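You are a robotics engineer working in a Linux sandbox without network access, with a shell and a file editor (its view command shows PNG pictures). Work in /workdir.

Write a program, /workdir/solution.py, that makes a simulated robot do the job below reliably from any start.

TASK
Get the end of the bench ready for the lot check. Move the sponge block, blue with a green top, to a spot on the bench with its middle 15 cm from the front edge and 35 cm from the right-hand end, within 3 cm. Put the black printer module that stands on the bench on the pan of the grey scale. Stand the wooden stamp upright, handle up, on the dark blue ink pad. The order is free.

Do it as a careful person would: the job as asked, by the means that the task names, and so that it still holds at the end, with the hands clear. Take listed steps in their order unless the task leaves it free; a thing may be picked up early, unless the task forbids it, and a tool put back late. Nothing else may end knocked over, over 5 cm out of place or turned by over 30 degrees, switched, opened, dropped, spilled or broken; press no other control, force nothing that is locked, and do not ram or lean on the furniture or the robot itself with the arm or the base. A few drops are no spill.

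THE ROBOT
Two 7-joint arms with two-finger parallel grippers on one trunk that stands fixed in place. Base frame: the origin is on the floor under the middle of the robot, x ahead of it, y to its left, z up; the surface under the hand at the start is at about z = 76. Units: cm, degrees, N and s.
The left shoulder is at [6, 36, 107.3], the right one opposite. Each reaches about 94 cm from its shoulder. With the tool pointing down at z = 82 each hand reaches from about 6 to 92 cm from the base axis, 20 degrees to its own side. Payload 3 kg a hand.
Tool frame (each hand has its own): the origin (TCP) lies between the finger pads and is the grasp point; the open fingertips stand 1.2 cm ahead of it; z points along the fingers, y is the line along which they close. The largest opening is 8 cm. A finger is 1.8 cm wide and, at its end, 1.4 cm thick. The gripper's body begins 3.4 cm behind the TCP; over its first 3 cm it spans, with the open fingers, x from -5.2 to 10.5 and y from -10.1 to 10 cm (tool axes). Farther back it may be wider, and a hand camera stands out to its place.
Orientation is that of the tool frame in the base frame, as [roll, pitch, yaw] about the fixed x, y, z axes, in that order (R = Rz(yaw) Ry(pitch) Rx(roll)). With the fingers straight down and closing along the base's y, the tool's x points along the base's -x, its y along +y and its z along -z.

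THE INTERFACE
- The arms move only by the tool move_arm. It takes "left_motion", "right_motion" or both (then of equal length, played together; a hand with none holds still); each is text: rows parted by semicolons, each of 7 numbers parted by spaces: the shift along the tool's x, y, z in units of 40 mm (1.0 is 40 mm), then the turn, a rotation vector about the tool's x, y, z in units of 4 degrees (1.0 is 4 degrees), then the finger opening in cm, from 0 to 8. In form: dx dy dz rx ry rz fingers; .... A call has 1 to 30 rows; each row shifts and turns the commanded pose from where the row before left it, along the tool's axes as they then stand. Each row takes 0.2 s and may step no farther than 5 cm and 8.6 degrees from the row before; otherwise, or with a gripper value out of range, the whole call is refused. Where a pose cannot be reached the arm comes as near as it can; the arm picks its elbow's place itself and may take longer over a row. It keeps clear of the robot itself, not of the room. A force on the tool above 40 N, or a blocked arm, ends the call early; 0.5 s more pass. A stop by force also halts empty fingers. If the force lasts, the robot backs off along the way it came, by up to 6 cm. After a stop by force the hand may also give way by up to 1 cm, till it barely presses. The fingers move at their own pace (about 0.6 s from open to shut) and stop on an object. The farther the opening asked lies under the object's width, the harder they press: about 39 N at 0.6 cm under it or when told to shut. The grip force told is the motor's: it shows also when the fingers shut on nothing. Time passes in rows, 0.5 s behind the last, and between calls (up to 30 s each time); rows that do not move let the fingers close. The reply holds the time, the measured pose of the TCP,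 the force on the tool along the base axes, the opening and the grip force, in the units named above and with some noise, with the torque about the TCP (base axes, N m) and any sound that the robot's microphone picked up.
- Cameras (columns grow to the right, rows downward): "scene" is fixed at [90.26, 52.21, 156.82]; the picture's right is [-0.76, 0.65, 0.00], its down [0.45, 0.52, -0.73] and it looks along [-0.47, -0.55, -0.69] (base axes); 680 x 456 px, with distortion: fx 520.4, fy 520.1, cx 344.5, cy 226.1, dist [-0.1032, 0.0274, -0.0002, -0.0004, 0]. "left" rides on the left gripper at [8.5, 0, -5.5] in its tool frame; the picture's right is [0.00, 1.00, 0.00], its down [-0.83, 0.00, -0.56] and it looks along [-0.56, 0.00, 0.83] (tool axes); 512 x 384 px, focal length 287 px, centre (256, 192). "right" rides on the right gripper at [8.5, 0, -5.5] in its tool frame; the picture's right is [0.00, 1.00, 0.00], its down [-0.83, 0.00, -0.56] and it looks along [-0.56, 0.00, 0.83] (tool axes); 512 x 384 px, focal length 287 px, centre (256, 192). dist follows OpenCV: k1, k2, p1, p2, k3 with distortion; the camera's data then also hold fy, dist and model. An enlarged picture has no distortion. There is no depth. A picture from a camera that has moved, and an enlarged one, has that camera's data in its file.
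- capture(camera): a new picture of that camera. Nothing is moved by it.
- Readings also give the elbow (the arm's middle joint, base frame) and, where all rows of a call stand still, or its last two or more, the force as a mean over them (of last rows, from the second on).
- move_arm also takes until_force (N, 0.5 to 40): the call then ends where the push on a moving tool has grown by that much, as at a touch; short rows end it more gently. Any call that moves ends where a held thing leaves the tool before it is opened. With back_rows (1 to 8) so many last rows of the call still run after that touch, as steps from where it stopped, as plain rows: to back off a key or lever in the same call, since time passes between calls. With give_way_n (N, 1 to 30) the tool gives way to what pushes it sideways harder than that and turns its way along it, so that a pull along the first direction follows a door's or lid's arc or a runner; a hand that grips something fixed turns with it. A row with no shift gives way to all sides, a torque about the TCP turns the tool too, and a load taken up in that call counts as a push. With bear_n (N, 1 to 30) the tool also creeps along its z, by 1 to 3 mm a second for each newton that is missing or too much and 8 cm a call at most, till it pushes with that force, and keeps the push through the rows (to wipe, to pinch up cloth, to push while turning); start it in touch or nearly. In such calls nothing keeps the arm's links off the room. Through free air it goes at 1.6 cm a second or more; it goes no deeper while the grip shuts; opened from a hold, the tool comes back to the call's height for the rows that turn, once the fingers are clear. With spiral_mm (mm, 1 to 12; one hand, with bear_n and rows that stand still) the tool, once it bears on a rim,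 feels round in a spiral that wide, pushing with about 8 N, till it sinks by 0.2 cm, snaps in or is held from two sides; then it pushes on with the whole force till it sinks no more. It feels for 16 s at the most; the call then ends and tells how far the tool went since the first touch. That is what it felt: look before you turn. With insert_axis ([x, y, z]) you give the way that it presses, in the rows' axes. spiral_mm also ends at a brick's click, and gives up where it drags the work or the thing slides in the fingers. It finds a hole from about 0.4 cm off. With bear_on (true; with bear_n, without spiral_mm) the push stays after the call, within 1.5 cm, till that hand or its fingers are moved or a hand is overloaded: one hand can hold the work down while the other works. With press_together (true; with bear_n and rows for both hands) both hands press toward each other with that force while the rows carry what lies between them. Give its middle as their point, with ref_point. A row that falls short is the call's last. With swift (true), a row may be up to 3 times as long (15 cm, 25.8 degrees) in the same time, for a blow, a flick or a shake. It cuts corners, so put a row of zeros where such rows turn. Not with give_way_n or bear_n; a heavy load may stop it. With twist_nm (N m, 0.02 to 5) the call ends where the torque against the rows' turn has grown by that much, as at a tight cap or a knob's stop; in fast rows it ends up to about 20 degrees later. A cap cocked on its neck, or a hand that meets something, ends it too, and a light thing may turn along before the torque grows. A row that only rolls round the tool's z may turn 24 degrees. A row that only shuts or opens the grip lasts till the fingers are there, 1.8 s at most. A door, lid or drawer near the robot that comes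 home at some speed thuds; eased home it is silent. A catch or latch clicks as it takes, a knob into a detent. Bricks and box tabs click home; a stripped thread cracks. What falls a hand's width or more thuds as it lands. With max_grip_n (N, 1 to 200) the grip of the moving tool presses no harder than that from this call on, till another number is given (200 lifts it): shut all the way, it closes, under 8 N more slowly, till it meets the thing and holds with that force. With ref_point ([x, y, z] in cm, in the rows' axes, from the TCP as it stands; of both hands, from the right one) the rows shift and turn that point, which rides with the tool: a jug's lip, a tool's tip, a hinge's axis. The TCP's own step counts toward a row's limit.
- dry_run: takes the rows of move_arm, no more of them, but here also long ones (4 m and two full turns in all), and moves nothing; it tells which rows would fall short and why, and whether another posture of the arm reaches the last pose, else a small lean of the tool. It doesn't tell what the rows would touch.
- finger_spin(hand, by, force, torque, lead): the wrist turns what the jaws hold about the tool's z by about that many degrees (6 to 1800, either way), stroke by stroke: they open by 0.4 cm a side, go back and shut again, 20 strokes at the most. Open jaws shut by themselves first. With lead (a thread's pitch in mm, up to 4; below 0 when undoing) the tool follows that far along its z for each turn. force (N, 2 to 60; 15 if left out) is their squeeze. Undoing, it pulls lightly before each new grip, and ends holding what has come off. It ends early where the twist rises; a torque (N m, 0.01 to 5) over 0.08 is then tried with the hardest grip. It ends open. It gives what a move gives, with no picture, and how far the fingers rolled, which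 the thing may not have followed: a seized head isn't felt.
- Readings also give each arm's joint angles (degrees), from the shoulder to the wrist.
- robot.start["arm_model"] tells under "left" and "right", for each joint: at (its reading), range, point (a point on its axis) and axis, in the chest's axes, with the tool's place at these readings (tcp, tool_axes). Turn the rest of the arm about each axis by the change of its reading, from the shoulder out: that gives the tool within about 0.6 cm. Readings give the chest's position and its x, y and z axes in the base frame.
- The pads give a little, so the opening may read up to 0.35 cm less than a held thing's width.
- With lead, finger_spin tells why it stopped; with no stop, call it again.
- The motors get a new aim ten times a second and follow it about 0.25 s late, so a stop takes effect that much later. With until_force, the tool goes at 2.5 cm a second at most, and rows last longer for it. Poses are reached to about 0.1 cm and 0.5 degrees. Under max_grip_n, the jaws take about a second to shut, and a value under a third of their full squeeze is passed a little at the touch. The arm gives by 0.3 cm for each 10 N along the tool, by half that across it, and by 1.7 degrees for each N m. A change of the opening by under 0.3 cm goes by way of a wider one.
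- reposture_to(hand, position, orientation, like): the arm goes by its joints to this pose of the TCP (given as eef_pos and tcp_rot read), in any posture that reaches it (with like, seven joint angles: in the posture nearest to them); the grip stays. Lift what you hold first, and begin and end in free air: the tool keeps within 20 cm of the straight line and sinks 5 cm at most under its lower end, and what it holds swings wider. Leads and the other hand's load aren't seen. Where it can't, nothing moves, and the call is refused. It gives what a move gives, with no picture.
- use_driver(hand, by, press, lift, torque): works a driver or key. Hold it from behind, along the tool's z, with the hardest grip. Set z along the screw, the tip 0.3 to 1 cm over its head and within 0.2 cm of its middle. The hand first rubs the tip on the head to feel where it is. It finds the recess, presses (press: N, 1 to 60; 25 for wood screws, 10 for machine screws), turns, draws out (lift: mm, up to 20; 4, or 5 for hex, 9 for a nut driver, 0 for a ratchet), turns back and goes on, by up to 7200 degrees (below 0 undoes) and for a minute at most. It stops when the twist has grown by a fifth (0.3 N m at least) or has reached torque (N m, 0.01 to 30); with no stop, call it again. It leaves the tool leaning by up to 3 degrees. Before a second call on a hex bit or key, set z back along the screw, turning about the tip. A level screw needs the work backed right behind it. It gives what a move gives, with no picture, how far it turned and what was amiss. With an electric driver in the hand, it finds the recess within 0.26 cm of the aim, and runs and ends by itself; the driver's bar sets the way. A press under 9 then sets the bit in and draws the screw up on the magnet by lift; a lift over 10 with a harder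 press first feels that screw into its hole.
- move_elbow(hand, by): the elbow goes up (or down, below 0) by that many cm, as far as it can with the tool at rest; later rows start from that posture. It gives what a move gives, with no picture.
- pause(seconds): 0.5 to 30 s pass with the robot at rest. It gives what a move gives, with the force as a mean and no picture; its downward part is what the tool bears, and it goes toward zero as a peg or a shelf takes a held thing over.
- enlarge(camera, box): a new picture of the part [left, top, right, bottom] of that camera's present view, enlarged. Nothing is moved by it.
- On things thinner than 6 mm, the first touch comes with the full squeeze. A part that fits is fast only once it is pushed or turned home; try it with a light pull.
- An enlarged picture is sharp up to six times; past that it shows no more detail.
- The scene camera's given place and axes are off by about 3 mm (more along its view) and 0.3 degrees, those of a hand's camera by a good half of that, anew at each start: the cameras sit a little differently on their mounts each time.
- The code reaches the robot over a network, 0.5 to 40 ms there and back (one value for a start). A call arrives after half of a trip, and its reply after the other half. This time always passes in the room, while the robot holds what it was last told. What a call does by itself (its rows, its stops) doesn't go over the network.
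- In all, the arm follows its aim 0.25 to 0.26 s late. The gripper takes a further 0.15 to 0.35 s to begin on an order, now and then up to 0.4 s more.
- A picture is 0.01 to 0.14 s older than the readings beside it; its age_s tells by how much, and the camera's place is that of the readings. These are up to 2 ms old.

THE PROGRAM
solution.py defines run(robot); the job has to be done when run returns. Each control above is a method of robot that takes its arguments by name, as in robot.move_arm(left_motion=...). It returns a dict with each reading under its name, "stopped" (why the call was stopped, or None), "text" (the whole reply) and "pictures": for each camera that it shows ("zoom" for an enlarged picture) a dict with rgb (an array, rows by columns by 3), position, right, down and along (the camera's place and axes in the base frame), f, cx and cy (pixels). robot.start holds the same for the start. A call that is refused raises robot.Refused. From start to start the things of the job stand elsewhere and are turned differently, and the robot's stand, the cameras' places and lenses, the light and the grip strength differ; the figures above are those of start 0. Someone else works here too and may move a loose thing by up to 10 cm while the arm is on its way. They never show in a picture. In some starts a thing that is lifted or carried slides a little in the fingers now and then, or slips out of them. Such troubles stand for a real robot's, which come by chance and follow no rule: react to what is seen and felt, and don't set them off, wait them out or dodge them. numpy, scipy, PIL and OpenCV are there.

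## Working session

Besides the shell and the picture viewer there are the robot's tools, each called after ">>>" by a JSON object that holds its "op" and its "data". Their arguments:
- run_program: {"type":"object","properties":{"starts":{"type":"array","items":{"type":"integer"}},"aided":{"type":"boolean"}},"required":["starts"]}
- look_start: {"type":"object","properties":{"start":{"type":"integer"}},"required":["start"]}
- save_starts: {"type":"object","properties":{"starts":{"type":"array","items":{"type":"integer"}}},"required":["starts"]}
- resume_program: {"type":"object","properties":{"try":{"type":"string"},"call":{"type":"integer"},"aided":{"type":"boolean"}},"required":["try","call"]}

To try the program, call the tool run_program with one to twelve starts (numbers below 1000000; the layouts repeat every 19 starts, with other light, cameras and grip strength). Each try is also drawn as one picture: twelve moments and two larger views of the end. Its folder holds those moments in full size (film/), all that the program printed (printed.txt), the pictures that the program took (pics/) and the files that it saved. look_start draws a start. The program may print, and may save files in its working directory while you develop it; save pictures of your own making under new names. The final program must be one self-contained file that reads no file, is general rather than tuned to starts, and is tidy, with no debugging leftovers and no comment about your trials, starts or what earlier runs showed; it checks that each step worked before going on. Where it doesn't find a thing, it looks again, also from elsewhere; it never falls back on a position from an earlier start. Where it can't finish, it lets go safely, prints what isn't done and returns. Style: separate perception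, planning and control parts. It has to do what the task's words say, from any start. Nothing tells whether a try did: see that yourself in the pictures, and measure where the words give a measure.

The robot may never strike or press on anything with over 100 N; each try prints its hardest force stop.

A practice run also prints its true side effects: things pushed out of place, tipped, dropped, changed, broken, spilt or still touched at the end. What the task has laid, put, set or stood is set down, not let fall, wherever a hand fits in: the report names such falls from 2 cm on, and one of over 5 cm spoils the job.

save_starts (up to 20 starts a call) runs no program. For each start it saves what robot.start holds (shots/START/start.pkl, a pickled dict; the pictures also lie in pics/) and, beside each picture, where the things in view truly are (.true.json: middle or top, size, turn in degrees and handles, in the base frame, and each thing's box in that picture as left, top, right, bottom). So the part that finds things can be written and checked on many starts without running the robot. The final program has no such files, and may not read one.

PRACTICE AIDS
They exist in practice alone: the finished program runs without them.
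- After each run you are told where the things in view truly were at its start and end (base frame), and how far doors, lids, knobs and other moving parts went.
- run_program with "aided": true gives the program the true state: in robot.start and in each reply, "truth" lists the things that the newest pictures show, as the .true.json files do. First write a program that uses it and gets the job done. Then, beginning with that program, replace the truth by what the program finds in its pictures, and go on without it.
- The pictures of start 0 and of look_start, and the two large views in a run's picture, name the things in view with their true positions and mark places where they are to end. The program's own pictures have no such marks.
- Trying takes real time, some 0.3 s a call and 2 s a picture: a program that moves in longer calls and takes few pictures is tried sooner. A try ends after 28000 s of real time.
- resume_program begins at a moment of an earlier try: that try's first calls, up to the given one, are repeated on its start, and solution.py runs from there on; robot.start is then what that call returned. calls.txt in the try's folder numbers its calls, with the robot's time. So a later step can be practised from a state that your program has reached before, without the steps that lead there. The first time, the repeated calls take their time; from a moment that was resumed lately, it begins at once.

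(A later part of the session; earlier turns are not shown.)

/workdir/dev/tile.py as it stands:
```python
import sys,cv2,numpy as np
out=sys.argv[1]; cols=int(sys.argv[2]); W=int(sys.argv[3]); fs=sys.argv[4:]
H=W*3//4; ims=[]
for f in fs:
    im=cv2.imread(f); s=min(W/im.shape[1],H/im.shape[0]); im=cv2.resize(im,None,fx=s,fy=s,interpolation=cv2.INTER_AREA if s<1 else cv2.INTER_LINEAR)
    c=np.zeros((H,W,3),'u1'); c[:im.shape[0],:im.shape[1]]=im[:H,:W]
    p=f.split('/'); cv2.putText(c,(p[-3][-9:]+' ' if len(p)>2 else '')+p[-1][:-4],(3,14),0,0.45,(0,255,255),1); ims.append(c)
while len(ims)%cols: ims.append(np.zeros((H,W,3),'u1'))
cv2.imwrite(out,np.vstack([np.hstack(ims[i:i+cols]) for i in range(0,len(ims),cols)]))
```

View /workdir/dev/t.png

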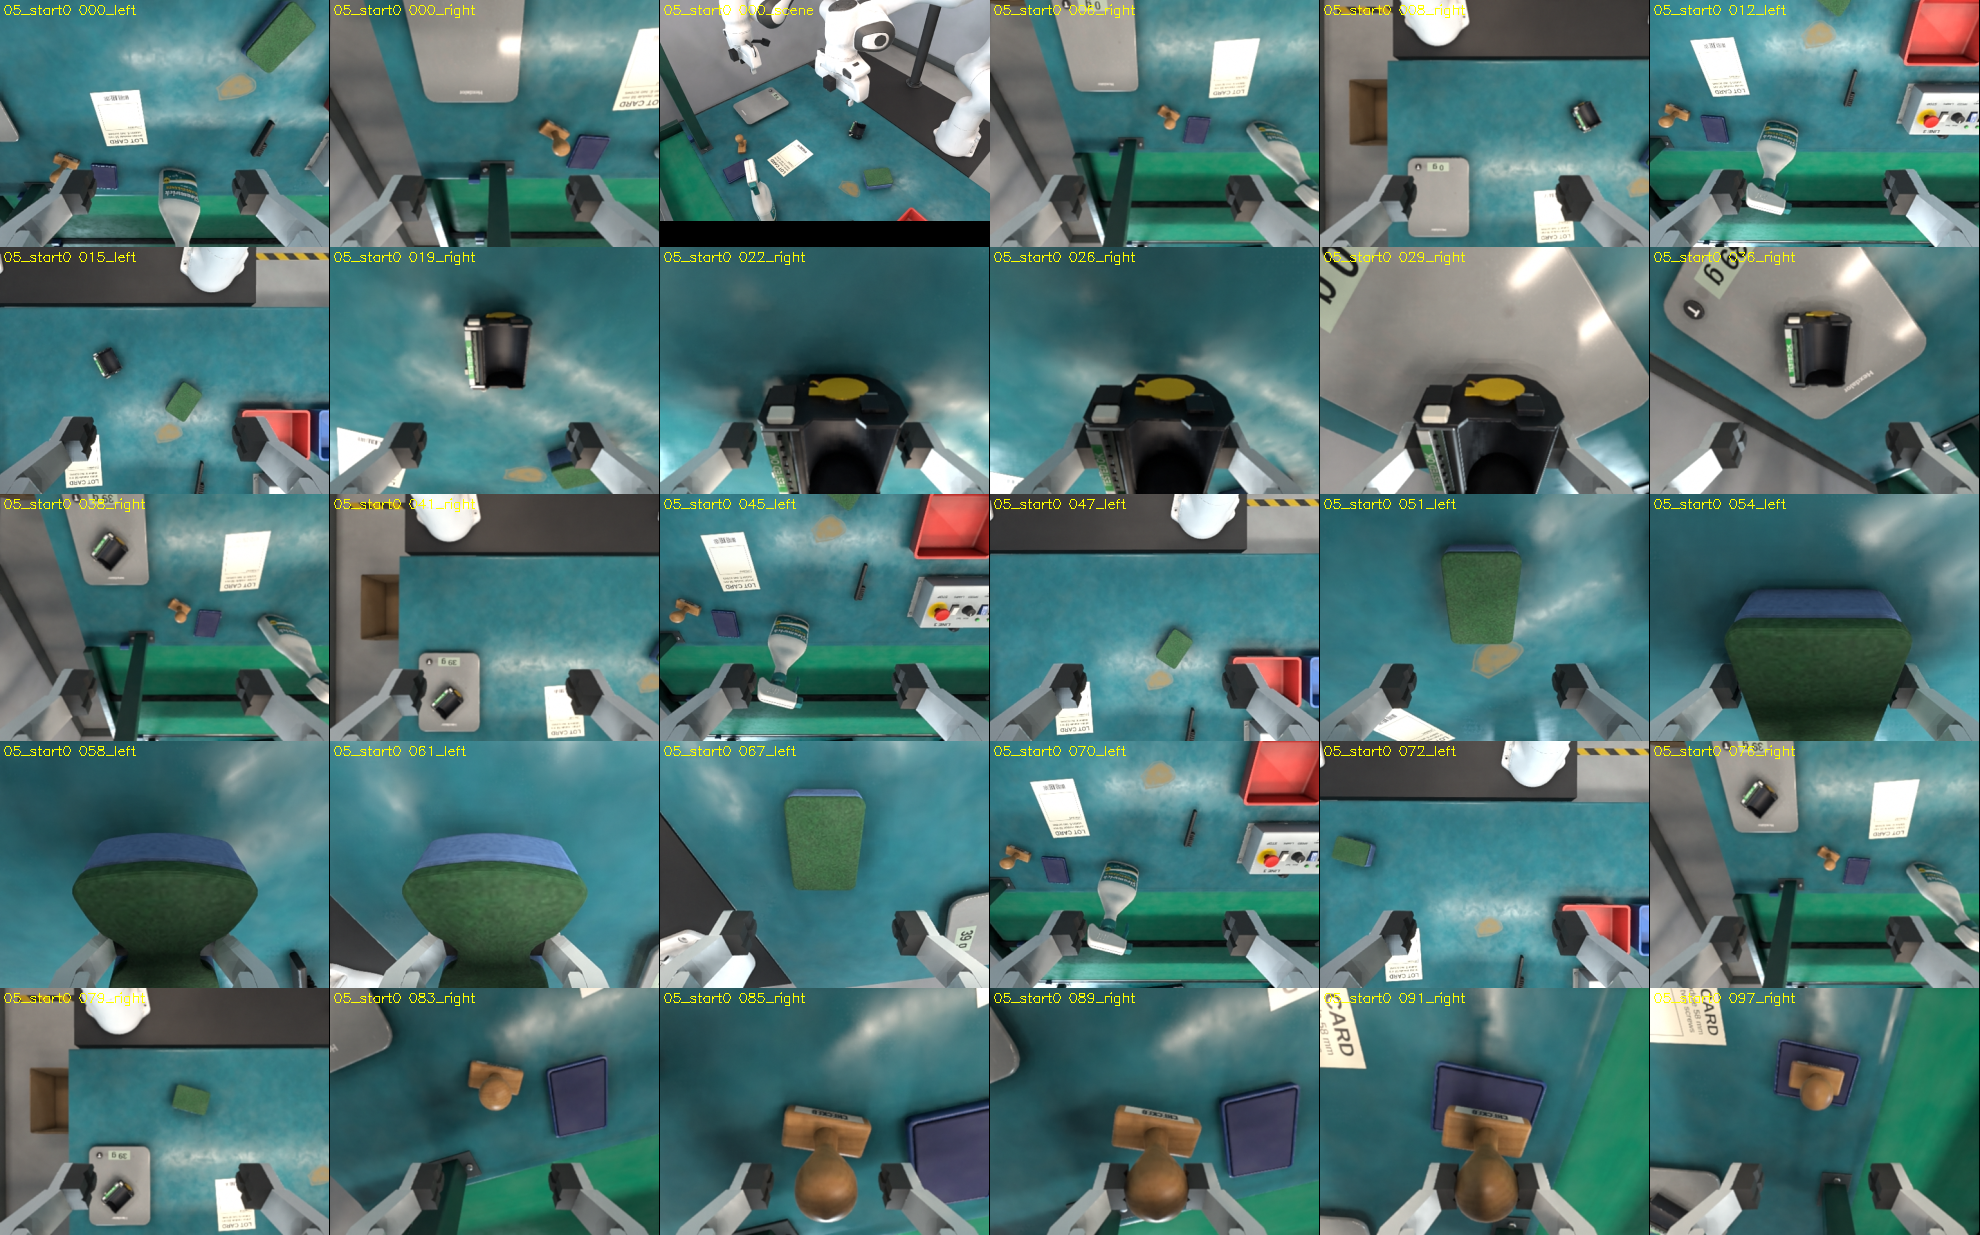

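>>> {"op": "run_program", "data": {"starts": [1,2,3,12,13,16], "aided": true}}

```text
start 1: the program ran to its end; ended at 192 s after 86 calls; force stops 0; side effects: none; picture: runs/006_start1/film.png
truly, at the start (base frame, cm): sponge middle [78.1, 29.0, 77.6]; packing end top [65.0, 15.0, 76.0], turned -90.0 degrees; tested printer module middle [44.1, 3.3, 77.6], turned -39.0 degrees; kitchen scale pan top [68.8, -30.0, 77.8], turned -90.0 degrees; rubber stamp middle [85.3, -13.1, 79.9], turned -58.0 degrees; ink pad middle [63.5, -10.2, 76.6], turned 152.0 degrees; kitchen scale tare button middle [58.4, -35.5, 77.9], slid to -0.0 (shut 0.0, open 0.2); kitchen scale middle [67.0, -30.0, 76.9], turned -90.0 degrees; spray bottle trigger middle [93.3, 20.4, 98.5], turned to -0.0 degrees (shut 0.0, open 20.0); lot card middle [73.0, 3.0, 76.0], turned -86.0 degrees; spray bottle middle [92.0, 17.0, 89.5], turned -110.0 degrees; anti-static brush middle [77.8, 37.3, 77.0], turned -10.0 degrees
truly, at the end (base frame, cm): sponge middle [43.1, -10.1, 77.6]; packing end top [65.0, 15.0, 76.0], turned -90.0 degrees; tested printer module middle [69.0, -30.1, 79.4], turned -90.0 degrees; kitchen scale pan top [68.8, -30.0, 77.8], turned -90.0 degrees; rubber stamp middle [63.5, -10.2, 81.1], turned -27.0 degrees; ink pad middle [63.5, -10.2, 76.6], turned 152.0 degrees
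truly, parts that move: kitchen scale tare button slides from 0 (shut) to 2 (open) mm: -0 at the start, -0 to -0 on the way, -0 at the end; spray bottle trigger turns from 0 (shut) to 20 (open) degrees: -0 at the start, -0 to -0 on the way, -0 at the end; emergency stop button slides from 0 (shut) to 7 (open) mm: 0 at the start, 0 to 0 on the way, 0 at the end; lamp switch turns from -11 (shut) to 11 (open) degrees: 11 at the start, 11 to 11 on the way, 11 at the end; belt speed dial turns from -70 (shut) to 70 (open) degrees: 0 at the start, 0 to 0 on the way, 0 at the end
scene {'sponge': [78.1, 29.0, 76.0], 'module': [44.1, 3.3, 76.0], 'stamp': [85.3, -13.1, 76.0], 'pad': [63.5, -10.2, 76.0], 'scale': [67.0, -30.0, 76.0]}
module width 5.72
module width 5.72
  [24 t=55.8] stopped: stopped in row 11 (right hand): the force on the tool changed by as much as was asked; the commanded pose now lies on the row's line, as far along as the tool got [-0.9, -0.7, -0.3] [-0.6, 0.8, -0.1]
module touched True 0.030000000000001137
scene {'sponge': [78.1, 29.0, 76.0], 'module': [69.0, -30.1, 77.8], 'stamp': [85.3, -13.1, 76.0], 'pad': [63.5, -10.2, 76.0], 'scale': [67.0, -30.0, 76.0]}
sponge width 5.37
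sponge width 5.37
  [49 t=113.7] stopped: stopped in row 15 (left hand): the force on the tool changed by as much as was asked; the commanded pose now lies on the row's line, as far along as the tool got [0.5, -0.1, 1.7] [0.1, 0.3, -0.2]
sponge touched True -0.12999999999999545
scene {'sponge': [43.1, -10.1, 76.0], 'module': [69.0, -30.1, 77.8], 'stamp': [85.3, -13.1, 76.0], 'pad': [63.5, -10.2, 76.0], 'scale': [67.0, -30.0, 76.0]}
stamp width 3.02
stamp width 3.02
  [73 t=167.1] stopped: stopped in row 8 (right hand): the force on the tool changed by as much as was asked; the commanded pose now lies on the row's line, as far along as the tool got [0.3, -0.2, 1.4] [0.1, 0.2, 0.8]
stamp touched True 0.589999999999975
scene {'sponge': [43.1, -10.1, 76.0], 'module': [69.0, -30.1, 77.8], 'stamp': [63.5, -10.2, 77.2], 'pad': [63.5, -10.2, 76.0], 'scale': [67.0, -30.0, 76.0]}

start 2: the program ran to its end; ended at 195 s after 87 calls; force stops 0; side effects: none; picture: runs/006_start2/film.png
truly, at the start (base frame, cm): sponge middle [55.0, 19.0, 77.6]; packing end top [65.0, 20.0, 76.0], turned -90.0 degrees; tested printer module middle [42.2, 27.0, 77.6], turned -6.0 degrees; kitchen scale pan top [68.8, -25.0, 77.8], turned -90.0 degrees; rubber stamp middle [84.0, 1.1, 79.9], turned 110.0 degrees; ink pad middle [54.9, -3.1, 76.6], turned -88.0 degrees; kitchen scale middle [67.0, -25.0, 76.9], turned -90.0 degrees; kitchen scale tare button middle [58.4, -30.5, 77.9], slid to -0.0 (shut 0.0, open 0.2); lot card middle [73.0, 8.0, 76.0], turned -86.0 degrees; anti-static brush middle [77.9, 42.3, 77.0], turned -10.0 degrees; spray bottle trigger middle [93.3, 25.4, 98.5], turned to -0.0 degrees (shut 0.0, open 20.0); spray bottle middle [92.0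, 22.0, 89.5], turned -110.0 degrees
truly, at the end (base frame, cm): sponge middle [43.1, -5.1, 77.6]; packing end top [65.0, 20.0, 76.0], turned -90.0 degrees; tested printer module middle [68.6, -25.1, 79.4], turned -60.0 degrees; kitchen scale pan top [68.8, -25.0, 77.8], turned -90.0 degrees; rubber stamp middle [54.9, -3.1, 81.1], turned 92.0 degrees; ink pad middle [54.9, -3.1, 76.6], turned -88.0 degrees
truly, parts that move: kitchen scale tare button slides from 0 (shut) to 2 (open) mm: -0 at the start, -0 to -0 on the way, -0 at the end; spray bottle trigger turns from 0 (shut) to 20 (open) degrees: -0 at the start, -0 to -0 on the way, -0 at the end
scene {'sponge': [55.0, 19.0, 76.0], 'module': [42.2, 27.0, 76.0], 'stamp': [84.0, 1.1, 76.0], 'pad': [54.9, -3.1, 76.0], 'scale': [67.0, -25.0, 76.0]}
module width 5.72
module width 5.72
  [26 t=60.8] stopped: stopped in row 13 (right hand): the force on the tool changed by as much as was asked; the commanded pose now lies on the row's line, as far along as the tool got [0.2, -0.2, -0.1] [0.2, 0.6, 1.1]
module touched True 0.0
scene {'sponge': [55.0, 19.0, 76.0], 'module': [68.6, -25.1, 77.8], 'stamp': [84.0, 1.1, 76.0], 'pad': [54.9, -3.1, 76.0], 'scale': [67.0, -25.0, 76.0]}
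sponge width 5.31
sponge width 4.88
  [50 t=114.1] stopped: stopped in row 14 (left hand): the force on the tool changed by as much as was asked; the commanded pose now lies on the row's line, as far along as the tool got [0.3, 0.8, 0.6] [-0.5, 0.5, 0.4]
sponge touched True -0.06999999999999318
scene {'sponge': [43.1, -5.1, 76.0], 'module': [68.6, -25.1, 77.8], 'stamp': [84.0, 1.1, 76.0], 'pad': [54.9, -3.1, 76.0], 'scale': [67.0, -25.0, 76.0]}
stamp width 3.05
stamp width 3.05
  [74 t=169.1] stopped: stopped in row 13 (left hand): the force on the tool changed by as much as was asked; the commanded pose now lies on the row's line, as far along as the tool got [0.2, 1.5, 0.0] [-0.5, 0.6, 0.1]
stamp touched True 0.030000000000001137
scene {'sponge': [43.1, -5.1, 76.0], 'module': [68.6, -25.1, 77.8], 'stamp': [54.9, -3.1, 77.2], 'pad': [54.9, -3.1, 76.0], 'scale': [67.0, -25.0, 76.0]}

start 3: the program ran to its end; ended at 189 s after 85 calls; force stops 0; side effects: none; picture: runs/006_start3/film.png
truly, at the start (base frame, cm): sponge middle [60.1, 22.3, 77.6]; packing end top [65.0, 20.0, 76.0], turned -90.0 degrees; tested printer module middle [60.1, 8.8, 77.6], turned -110.0 degrees; kitchen scale pan top [68.8, -25.0, 77.8], turned -90.0 degrees; rubber stamp middle [90.8, 4.0, 79.9], turned 22.0 degrees; ink pad middle [73.5, -3.3, 76.6], turned -169.0 degrees; kitchen scale tare button middle [58.4, -30.5, 77.9], slid to -0.0 (shut 0.0, open 0.2); kitchen scale middle [67.0, -25.0, 76.9], turned -90.0 degrees; lot card middle [73.0, 8.0, 76.0], turned -86.0 degrees; anti-static brush middle [77.8, 42.3, 77.0], turned -10.0 degrees; spray bottle trigger middle [93.3, 25.4, 98.5], turned to -0.0 degrees (shut 0.0, open 20.0)
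truly, at the end (base frame, cm): sponge middle [43.0, -5.0, 77.6]; packing end top [65.0, 20.0, 76.0], turned -90.0 degrees; tested printer module middle [69.0, -25.0, 79.4], turned -150.0 degrees; kitchen scale pan top [68.8, -25.0, 77.8], turned -90.0 degrees; rubber stamp middle [73.4, -3.3, 81.1], turned 11.0 degrees; ink pad middle [73.5, -3.3, 76.6], turned -169.0 degrees
truly, parts that move: kitchen scale tare button slides from 0 (shut) to 2 (open) mm: -0 at the start, -0 to -0 on the way, -0 at the end; spray bottle trigger turns from 0 (shut) to 20 (open) degrees: -0 at the start, -0 to -0 on the way, -0 at the end
scene {'sponge': [60.1, 22.3, 76.0], 'module': [60.1, 8.8, 76.0], 'stamp': [90.8, 4.0, 76.0], 'pad': [73.5, -3.3, 76.0], 'scale': [67.0, -25.0, 76.0]}
module width 5.73
module width 5.73
  [24 t=54.5] stopped: stopped in row 14 (right hand): the force on the tool changed by as much as was asked; the commanded pose now lies on the row's line, as far along as the tool got [0.3, 0.0, 0.9] [-0.2, -0.2, 0.2]
module touched True 0.04000000000000625
scene {'sponge': [60.1, 22.3, 76.0], 'module': [69.0, -25.0, 77.8], 'stamp': [90.8, 4.0, 76.0], 'pad': [73.5, -3.3, 76.0], 'scale': [67.0, -25.0, 76.0]}
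sponge width 4.96
sponge width 4.94
  [48 t=108.7] stopped: stopped in row 13 (left hand): the force on the tool changed by as much as was asked; the commanded pose now lies on the row's line, as far along as the tool got [0.2, -0.3, 0.7] [0.0, 1.1, -1.0]
sponge touched True -0.09000000000000341
scene {'sponge': [43.0, -5.0, 76.0], 'module': [69.0, -25.0, 77.8], 'stamp': [90.8, 4.0, 76.0], 'pad': [73.5, -3.3, 76.0], 'scale': [67.0, -25.0, 76.0]}
stamp width 3.0
stamp width 3.0
  [72 t=162.3] stopped: stopped in row 14 (left hand): the force on the tool changed by as much as was asked; the commanded pose now lies on the row's line, as far along as the tool got [0.0, 0.1, -0.3] [0.3, -0.8, -0.4]
stamp touched True 0.01999999999999602
scene {'sponge': [43.0, -5.0, 76.0], 'module': [69.0, -25.0, 77.8], 'stamp': [73.4, -3.3, 77.2], 'pad': [73.5, -3.3, 76.0], 'scale': [67.0, -25.0, 76.0]}

start 12: the program ran to its end; ended at 314 s after 140 calls; force stops 0; side effects: cleaner tipped; cleaner was pushed out of place; picture: runs/006_start12/film.png
truly, at the start (base frame, cm): sponge middle [58.4, 33.8, 77.6]; packing end top [65.0, 20.0, 76.0], turned -90.0 degrees; tested printer module middle [47.8, 22.1, 77.6], turned 49.0 degrees; kitchen scale pan top [68.8, -25.0, 77.8], turned -90.0 degrees; rubber stamp middle [91.1, 9.5, 79.9], turned -169.0 degrees; ink pad middle [59.8, -1.5, 76.6], turned 95.0 degrees; kitchen scale middle [67.0, -25.0, 76.9], turned -90.0 degrees; kitchen scale tare button middle [58.4, -30.5, 77.9], slid to -0.0 (shut 0.0, open 0.2); spray bottle trigger middle [93.3, 25.4, 98.5], turned to -0.0 degrees (shut 0.0, open 20.0); anti-static brush middle [77.9, 42.3, 77.0], turned -10.0 degrees; spray bottle middle [92.0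, 22.0, 89.5], turned -110.0 degrees; reject bin middle [63.5, 61.0, 78.7], turned -90.0 degrees; lot card middle [73.0, 8.0, 76.0], turned -86.0 degrees; emergency stop button middle [83.5, 62.0, 83.8], slid to 0.0 (shut 0.0, open 0.7)
truly, at the end (base frame, cm): sponge middle [42.9, -5.0, 77.6]; packing end top [65.0, 20.0, 76.0], turned -90.0 degrees; tested printer module middle [68.7, -25.5, 79.6], turned 0.0 degrees; kitchen scale pan top [68.8, -25.0, 77.8], turned -90.0 degrees; rubber stamp middle [59.7, -1.5, 81.1], turned 110.0 degrees; ink pad middle [59.8, -1.5, 76.6], turned 95.0 degrees
truly, parts that move: kitchen scale tare button slides from 0 (shut) to 2 (open) mm: -0 at the start, -0 to -0 on the way, -0 at the end; spray bottle trigger turns from 0 (shut) to 20 (open) degrees: -0 at the start, -0 to -0 on the way, -0 at the end; emergency stop button slides from 0 (shut) to 7 (open) mm: 0 at the start, 0 to 0 on the way, 0 at the end
, 'scale': [67.0, -25.0, 76.0]}
module width 5.57
module width 5.57
  [47 t=103.2] stopped: stopped in row 21 (right hand): the force on the tool changed by as much as was asked; the commanded pose now lies on the row's line, as far along as the tool got [-0.1, -1.1, -0.3] [0.4, 0.0, -0.3]
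module touched True -0.7700000000000102
scene {'sponge': [58.4, 33.8, 76.0], 'module': [68.7, -25.5, 76.9], 'stamp': [91.1, 9.5, 76.0], 'pad': [59.8, -1.5, 76.0], 'scale': [67.0, -25.0, 76.0]}
sponge width 4.82
sponge width 4.74
  [71 t=158.2] stopped: stopped in row 15 (left hand): the force on the tool changed by as much as was asked; the commanded pose now lies on the row's line, as far along as the tool got [0.7, -0.1, 1.4] [-0.2, 0.7, -0.6]
sponge touched True -0.10999999999999943
scene {'sponge': [42.9, -5.0, 76.0], 'module': [68.7, -25.5, 76.9], 'stamp': [91.1, 9.5, 76.0], 'pad': [59.8, -1.5, 76.0], 'scale': [67.0, -25.0, 76.0]}
  [87 t=196.6] stopped: stopped in row 12 (left hand): the force on the tool changed by as much as was asked; the commanded pose now lies on the row's line, as far along as the tool got [-2.1, -1.8, 1.1] [-0.6, -0.7, -0.3]
setback: stamp stopped in row 12 (left hand): the force on the tool changed by as much as was asked; the commanded pose now lies on the row's line, as far along as the tool got 6.2
scene {'sponge': [42.9, -5.0, 76.0], 'module': [68.7, -25.5, 76.9], 'stamp': [91.1, 9.5, 76.0], 'pad': [59.8, -1.5, 76.0], 'scale': [67.0, -25.0, 76.0]}
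  [103 t=234.0] stopped: stopped in row 11 (left hand): the force on the tool changed by as much as was asked; the commanded pose now lies on the row's line, as far along as the tool got [0.1, -0.8, 0.2] [0.6, 0.6, -0.5]
setback: stamp stopped in row 11 (left hand): the force on the tool changed by as much as was asked; the commanded pose now lies on the row's line, as far along as the tool got 5.96
scene {'sponge': [42.9, -5.0, 76.0], 'module': [68.7, -25.5, 76.9], 'stamp': [91.1, 9.5, 76.0], 'pad': [59.8, -1.5, 76.0], 'scale': [67.0, -25.0, 76.0]}
stamp width 3.02
stamp width 3.02
  [127 t=287.4] stopped: stopped in row 13 (left hand): the force on the tool changed by as much as was asked; the commanded pose now lies on the row's line, as far along as the tool got [-0.6, -0.4, 1.2] [0.4, -0.4, -0.4]
stamp touched True -0.030000000000015348
scene {'sponge': [42.9, -5.0, 76.0], 'module': [68.7, -25.5, 76.9], 'stamp': [59.7, -1.5, 77.2], 'pad': [59.8, -1.5, 76.0], 'scale': [67.0, -25.0, 76.0]}

start 13: the program ran to its end; ended at 244 s after 108 calls; force stops 0; side effects: none; picture: runs/006_start13/film.png
truly, at the start (base frame, cm): sponge middle [49.6, 22.5, 77.6]; packing end top [60.0, 20.0, 76.0], turned -90.0 degrees; tested printer module middle [46.1, 34.2, 77.6], turned 67.0 degrees; kitchen scale pan top [63.8, -25.0, 77.8], turned -90.0 degrees; rubber stamp middle [83.0, -9.8, 79.9], turned 71.0 degrees; ink pad middle [61.8, -3.9, 76.6], turned 136.0 degrees; kitchen scale tare button middle [53.4, -30.5, 77.9], slid to -0.0 (shut 0.0, open 0.2); kitchen scale middle [62.0, -25.0, 76.9], turned -90.0 degrees; anti-static brush middle [72.8, 42.3, 77.0], turned -10.0 degrees; spray bottle trigger middle [88.3, 25.4, 98.5], turned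 to -0.0 degrees (shut 0.0, open 20.0); spray bottle middle [87.0, 22.0, 89.5], turned -110.0 degrees; lot card middle [68.0, 8.0, 76.0], turned -86.0 degrees; reject bin middle [58.5, 61.0, 78.7], turned -90.0 degrees; emergency stop button middle [78.5, 62.0, 83.8], slid to 0.0 (shut 0.0, open 0.7)
truly, at the end (base frame, cm): sponge middle [37.9, -5.1, 77.6]; packing end top [60.0, 20.0, 76.0], turned -90.0 degrees; tested printer module middle [63.6, -25.1, 79.4], turned 120.0 degrees; kitchen scale pan top [63.8, -25.0, 77.8], turned -90.0 degrees; rubber stamp middle [61.8, -3.9, 81.1], turned 136.0 degrees; ink pad middle [61.8, -3.9, 76.6], turned 137.0 degrees
truly, parts that move: kitchen scale tare button slides from 0 (shut) to 2 (open) mm: -0 at the start, -0 to -0 on the way, -0 at the end; spray bottle trigger turns from 0 (shut) to 20 (open) degrees: -0 at the start, -0 to -0 on the way, -0 at the end; emergency stop button slides from 0 (shut) to 7 (open) mm: 0 at the start, 0 to 0 on the way, 0 at the end; lamp switch turns from -11 (shut) to 11 (open) degrees: 11 at the start, 11 to 11 on the way, 11 at the end
scene {'sponge': [49.6, 22.5, 76.0], 'module': [46.1, 34.2, 76.0], 'stamp': [83.0, -9.8, 76.0], 'pad': [61.8, -3.9, 76.0], 'scale': [62.0, -25.0, 76.0], 'bottle': [86.9, 21.7, 76.0]}
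module width 5.73
module width 5.73
  [25 t=59.3] stopped: stopped in row 15 (left hand): the force on the tool changed by as much as was asked; the commanded pose now lies on the row's line, as far along as the tool got [0.5, 0.7, 1.0] [-0.2, -1.0, 0.5]
module touched True 0.04000000000000625
scene {'sponge': [49.6, 22.5, 76.0], 'module': [63.6, -25.1, 77.8], 'stamp': [83.0, -9.8, 76.0], 'pad': [61.8, -3.9, 76.0], 'bottle': [86.9, 21.7, 76.0], 'scale': [62.0, -25.0, 76.0]}
sponge width 5.25
sponge width 5.25
  [50 t=117.4] stopped: stopped in row 14 (right hand): the force on the tool changed by as much as was asked; the commanded pose now lies on the row's line, as far along as the tool got [-0.5, 0.4, 0.4] [0.0, -1.0, 1.3]
sponge touched True -0.11000000000001364
scene {'sponge': [37.9, -5.1, 76.0], 'module': [63.6, -25.1, 77.8], 'stamp': [83.0, -9.8, 76.0], 'pad': [61.8, -3.9, 76.0], 'scale': [62.0, -25.0, 76.0], 'bottle': [86.9, 21.7, 76.0]}
stamp width 3.02
  [71 t=164.7] stopped: stopped in row 10 (right hand): the held thing left the tool; the commanded pose is now the measured one [-1.7, 0.7, 0.5] [-1.1, -0.7, 0.7]
setback: stamp stopped in row 10 (right hand): the held thing left the tool; the commanded pose is now the measured one 0.02
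scene {'sponge': [37.9, -5.1, 76.0], 'module': [63.6, -25.1, 77.8], 'stamp': [79.3, -9.1, 76.0], 'pad': [61.8, -3.9, 76.0], 'scale': [62.0, -25.0, 76.0]}
stamp width 2.97
stamp width 2.97
  [95 t=218.0] stopped: stopped in row 12 (right hand): the force on the tool changed by as much as was asked; the commanded pose now lies on the row's line, as far along as the tool got [0.6, 1.1, 0.1] [0.1, -0.1, 0.6]
stamp touched True -0.010000000000005116
scene {'sponge': [37.9, -5.1, 76.0], 'module': [63.6, -25.1, 77.8], 'stamp': [61.8, -3.9, 77.2], 'pad': [61.8, -3.9, 76.0], 'scale': [62.0, -25.0, 76.0], 'bottle': [86.9, 21.7, 76.0]}

start 16: the program ran to its end; ended at 188 s after 85 calls; force stops 0; side effects: none; picture: runs/006_start16/film.png
truly, at the start (base frame, cm): sponge middle [63.7, 24.4, 77.6]; packing end top [55.0, 20.0, 76.0], turned -90.0 degrees; tested printer module middle [45.1, -5.8, 77.6], turned -173.0 degrees; kitchen scale pan top [58.8, -25.0, 77.8], turned -90.0 degrees; rubber stamp middle [82.1, 11.5, 79.9], turned -12.0 degrees; ink pad middle [60.3, -8.9, 76.6], turned -95.0 degrees; spray bottle trigger middle [83.3, 25.4, 98.5], turned to -0.0 degrees (shut 0.0, open 20.0); kitchen scale middle [57.0, -25.0, 76.9], turned -90.0 degrees; spray bottle middle [82.0, 22.0, 89.5], turned -110.0 degrees; lot card middle [63.0, 8.0, 76.0], turned -86.0 degrees; anti-static brush middle [67.9, 42.3, 77.0], turned -10.0 degrees
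truly, at the end (base frame, cm): sponge middle [33.0, -5.2, 77.6]; packing end top [55.0, 20.0, 76.0], turned -90.0 degrees; tested printer module middle [58.8, -25.0, 79.4], turned 150.0 degrees; ink pad middle [60.3, -8.9, 76.6], turned -95.0 degrees; reject bin middle [53.5, 61.0, 78.7], turned -90.0 degrees
truly, parts that move: spray bottle trigger turns from 0 (shut) to 20 (open) degrees: -0 at the start, -0 to -0 on the way, -0 at the end; kitchen scale tare button slides from 0 (shut) to 2 (open) mm: -0 at the start, -0 to -0 on the way, -0 at the end; emergency stop button slides from 0 (shut) to 7 (open) mm: 0 at the start, 0 to 0 on the way, 0 at the end; lamp switch turns from -11 (shut) to 11 (open) degrees: 11 at the start, 11 to 11 on the way, 11 at the end
scene {'sponge': [63.7, 24.4, 76.0], 'module': [45.1, -5.8, 76.0], 'stamp': [82.1, 11.5, 76.0], 'pad': [60.3, -8.9, 76.0], 'scale': [57.0, -25.0, 76.0], 'bottle': [81.9, 21.7, 76.0]}
module width 5.71
module width 5.71
  [24 t=52.0] stopped: stopped in row 12 (right hand): the force on the tool changed by as much as was asked; the commanded pose now lies on the row's line, as far along as the tool got [0.5, 0.0, 0.1] [0.4, 0.4, 0.3]
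module touched True -0.010000000000005116
scene {'sponge': [63.7, 24.4, 76.0], 'module': [58.8, -25.0, 77.8], 'stamp': [82.1, 11.5, 76.0], 'pad': [60.3, -8.9, 76.0], 'scale': [57.0, -25.0, 76.0], 'bottle': [81.9, 21.7, 76.0]}
sponge width 5.19
sponge width 5.18
  [48 t=106.4] stopped: stopped in row 14 (left hand): the force on the tool changed by as much as was asked; the commanded pose now lies on the row's line, as far along as the tool got [0.5, -0.8, 1.2] [-0.5, -0.3, 0.3]
sponge touched True -0.11999999999999034
scene {'sponge': [33.0, -5.2, 76.0], 'module': [58.8, -25.0, 77.8], 'stamp': [82.1, 11.5, 76.0], 'pad': [60.3, -8.9, 76.0], 'bottle': [81.9, 21.7, 76.0], 'scale': [57.0, -25.0, 76.0]}
stamp width 3.03
stamp width 3.03
  [72 t=161.6] stopped: stopped in row 13 (left hand): the force on the tool changed by as much as was asked; the commanded pose now lies on the row's line, as far along as the tool got [0.3, 0.5, -0.3] [0.3, -0.6, 0.5]
stamp touched True 0.01999999999999602
scene {'sponge': [33.0, -5.2, 76.0], 'module': [58.8, -25.0, 77.8], 'stamp': [60.1, -9.0, 77.2], 'pad': [60.3, -8.9, 76.0], 'bottle': [81.9, 21.7, 76.0], 'scale': [57.0, -25.0, 76.0]}
```

```bash
cd /workdir; cut -c1-230 runs/006_start12/printed.txt | head -14; ls runs/006_start12/pics | grep png | tr '\n' ' '; python3 - <<'E'
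import pickle
for v in pickle.load(open('/workdir/runs/006_start12/views.pkl','rb')):
    print(v['n'],v['where'],v['width'],v['tool'][:3,3],[(t['name'][:14],t.get('centre'),t.get('tilt')) for t in v['truth'] if t['name'] in('tested printer module','spray bottle')])
E
python3 dev/tile.py dev/t.png 7 280 $(ls runs/006_start12/pics/*[a-z].png | tail -n +4)
```

```text
scene {'sponge': [58.4, 33.8, 76.0], 'module': [47.8, 22.1, 76.0], 'stamp': [91.1, 9.5, 76.0], 'pad': [59.8, -1.5, 76.0], 'scale': [67.0, -25.0, 76.0]}
module width 5.72
  [22 t=46.2] stopped: stopped in row 8 (right hand): the held thing left the tool; the commanded pose is now the measured one [0.0, -0.6, 0.1] [1.2, -0.5, 0.0]
setback: module stopped in row 8 (right hand): the held thing left the tool; the commanded pose is now the measured one 0.0
scene {'sponge': [58.4, 33.8, 76.0], 'module': [48.3, 20.4, 75.1], 'stamp': [91.1, 9.5, 76.0], 'pad': [59.8, -1.5, 76.0], 'scale': [67.0, -25.0, 76.0]}
module width 5.57
module width 5.57
  [47 t=103.2] stopped: stopped in row 21 (right hand): the force on the tool changed by as much as was asked; the commanded pose now lies on the row's line, as far along as the tool got [-0.1, -1.1, -0.3] [0.4, 0.0, -0.3]
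module touched True -0.7700000000000102
scene {'sponge': [58.4, 33.8, 76.0], 'module': [68.7, -25.5, 76.9], 'stamp': [91.1, 9.5, 76.0], 'pad': [59.8, -1.5, 76.0], 'scale': [67.0, -25.0, 76.0]}
sponge width 4.82
sponge width 4.74
  [71 t=158.2] stopped: stopped in row 15 (left hand): the force on the tool changed by as much as was asked; the commanded pose now lies on the row's line, as far along as the tool got [0.7, -0.1, 1.4] [-0.2, 0.7, -0.6]
sponge touched True -0.10999999999999943
000_left.png 000_right.png 000_scene.png 006_right.png 008_right.png 012_left.png 015_left.png 020_right.png 023_right.png 026_right.png 029_right.png 034_right.png 036_right.png 040_left.png 043_left.png 048_right.png 051_right.png 054_right.png 057_right.png 063_right.png 066_right.png 068_right.png 072_left.png 075_left.png 079_left.png 081_left.png 085_left.png 088_left.png 094_left.png 096_left.png 099_left.png 102_right.png 105_right.png 109_left.png 111_left.png 116_left.png 118_left.png 121_right.png 124_right.png 128_left.png 130_left.png 134_left.png 137_left.png 140_right.png 142_right.png 146_left.png 148_left.png 152_left.png 154_left.png 160_left.png 162_left.png 164_left.png 168_right.png 170_right.png 5 survey 7.98 [ 56.07 -22.06 117.96] [('tested printer', [47.8, 22.1, 77.6], 0)]
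7 survey 7.98 [ 39.96 -21.92 120.01] [('tested printer', [47.8, 22.1, 77.6], 0)]
10 survey 7.99 [ 55.88  21.89 118.12] [('tested printer', [47.8, 22.1, 77.6], 0)]
12 survey 7.99 [ 40.02  22.04 119.89] [('tested printer', [47.8, 22.1, 77.6], 0)]
16 transfer 7.98 [47.99 22.17 87.92] [('tested printer', [47.8, 22.1, 77.6], 0), ('spray bottle', [92.0, 22.0, 89.5], 0)]
18 transfer 7.98 [47.76 22.05 77.86] [('tested printer', [47.8, 22.1, 77.6], 0), ('spray bottle', [92.0, 22.0, 89.5], 0)]
21 transfer 5.72 [47.75 22.04 81.86] [('tested printer', [47.8, 22.2, 81.6], 0), ('spray bottle', [92.0, 22.0, 89.5], 0)]
23 run 0.0 [52.42 11.8  81.87] [('tested printer', [48.3, 20.4, 77.8], 25), ('spray bottle', [92.0, 22.0, 89.5], 0)]
27 survey 7.99 [ 56.15 -21.96 118.04] [('tested printer', [48.3, 20.4, 77.8], 25)]
29 survey 7.99 [ 40.08 -22.03 120.07] [('tested printer', [48.3, 20.4, 77.8], 25)]
32 survey 7.99 [ 56.02  21.9  118.07] [('tested printer', [48.3, 20.4, 77.8], 25)]
34 survey 7.99 [ 39.94  22.06 119.99] [('tested printer', [48.3, 20.4, 77.8], 25)]
38 transfer 7.99 [48.74 20.27 87.69] [('tested printer', [48.3, 20.4, 77.8], 25), ('spray bottle', [92.0, 22.0, 89.5], 0)]
40 transfer 7.99 [48.4  20.38 77.81] [('tested printer', [48.3, 20.4, 77.8], 25), ('spray bottle', [92.0, 22.0, 89.5], 0)]
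43 transfer 5.57 [48.39 20.38 82.79] [('tested printer', [48.5, 20.2, 82.8], 26), ('spray bottle', [92.0, 22.0, 89.5], 0)]
45 transfer 5.57 [ 68.67 -25.18  82.76] [('tested printer', [68.6, -25.4, 82.7], 28)]
50 transfer 8.05 [ 68.72 -25.2   89.79] [('tested printer', [68.7, -25.5, 79.6], 25)]
52 survey 8.05 [ 55.89 -21.95 118.04] [('tested printer', [68.7, -25.5, 79.6], 25)]
54 survey 8.05 [ 40.03 -21.93 119.94] [('tested printer', [68.7, -25.5, 79.6], 25)]
57 survey 7.99 [ 56.04  21.94 118.04] [('tested printer', [68.7, -25.5, 79.6], 25)]
59 survey 7.99 [ 39.96  22.07 120.03] [('tested printer', [68.7, -25.5, 79.6], 25)]
62 transfer 7.99 [58.49 33.74 87.92] [('tested printer', [68.7, -25.5, 79.6], 25), ('spray bottle', [92.0, 22.0, 89.5], 0)]
64 transfer 7.99 [58.36 33.79 77.93] [('tested printer', [68.7, -25.5, 79.6], 25), ('spray bottle', [92.0, 22.0, 89.5], 0)]
67 transfer 4.74 [58.37 33.79 81.87] [('tested printer', [68.7, -25.5, 79.6], 25), ('spray bottle', [92.0, 22.0, 89.5], 0)]
69 transfer 4.74 [42.87 -4.95 82.  ] [('tested printer', [68.7, -25.5, 79.6], 25)]
74 transfer 7.96 [42.84 -4.99 87.7 ] [('tested printer', [68.7, -25.5, 79.6], 25)]
76 survey 7.96 [ 55.96  22.19 118.11] [('tested printer', [68.7, -25.5, 79.6], 25)]
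78 survey 7.96 [ 40.    21.84 119.91] [('tested printer', [68.7, -25.5, 79.6], 25)]
81 survey 8.05 [ 55.98 -21.96 117.98] [('tested printer', [68.7, -25.5, 79.6], 25)]
83 survey 8.05 [ 39.97 -22.09 120.04] [('tested printer', [68.7, -25.5, 79.6], 25)]
86 transfer 6.2 [85.26 10.82 90.28] [('tested printer', [68.7, -25.5, 79.6], 25), ('spray bottle', [92.0, 22.0, 89.5], 0)]
88 run 6.2 [88.85  9.74 85.22] [('tested printer', [68.7, -25.5, 79.6], 25), ('spray bottle', [92.0, 21.9, 89.5], 0)]
92 survey 7.97 [ 55.84  22.12 117.86] [('tested printer', [68.7, -25.5, 79.6], 25)]
94 survey 7.97 [ 40.01  21.93 120.05] [('tested printer', [68.7, -25.5, 79.6], 25)]
97 survey 8.05 [ 55.98 -21.98 118.03] [('tested printer', [68.7, -25.5, 79.6], 25)]
99 survey 8.05 [ 40.05 -21.97 120.05] [('tested printer', [68.7, -25.5, 79.6], 25)]
102 transfer 6.22 [85.24 10.62 89.97] [('tested printer', [68.7, -25.5, 79.6], 25), ('spray bottle', [92.0, 21.9, 89.5], 0)]
104 run 5.96 [88.79  9.86 85.11] [('tested printer', [68.7, -25.5, 79.6], 25), ('spray bottle', [92.0, 21.9, 89.5], 0)]
108 survey 7.97 [ 56.1   22.12 118.05] [('tested printer', [68.7, -25.5, 79.6], 25)]
110 survey 7.97 [ 40.    22.04 120.08] [('tested printer', [68.7, -25.5, 79.6], 25)]
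113 survey 8.05 [ 55.98 -22.07 118.04] [('tested printer', [68.7, -25.5, 79.6], 25)]
115 survey 8.05 [ 39.97 -22.05 120.02] [('tested printer', [68.7, -25.5, 79.6], 25)]
118 transfer 5.96 [85.11 10.72 89.97] [('tested printer', [68.7, -25.5, 79.6], 25), ('spray bottle', [92.0, 21.9, 89.5], 0)]
120 transfer 5.96 [91.11  9.52 82.04] [('tested printer', [68.7, -25.5, 79.6], 25), ('spray bottle', [108.4, 17.3, 78.3], 96)]
123 transfer 3.02 [91.18  9.48 86.08] [('tested printer', [68.7, -25.5, 79.6], 25), ('spray bottle', [108.4, 17.3, 78.3], 96)]
125 transfer 3.02 [59.84 -1.48 86.02] [('tested printer', [68.7, -25.5, 79.6], 25)]
130 transfer 6.03 [59.84  4.57 91.22] [('tested printer', [68.7, -25.5, 79.6], 25)]
132 survey 7.99 [ 56.16  22.   117.96] [('tested printer', [68.7, -25.5, 79.6], 25)]
134 survey 7.99 [ 39.9   22.07 120.  ] [('tested printer', [68.7, -25.5, 79.6], 25)]
137 survey 8.05 [ 56.   -21.94 118.04] [('tested printer', [68.7, -25.5, 79.6], 25)]
139 survey 8.05 [ 40.04 -22.03 119.9 ] [('tested printer', [68.7, -25.5, 79.6], 25)]
```

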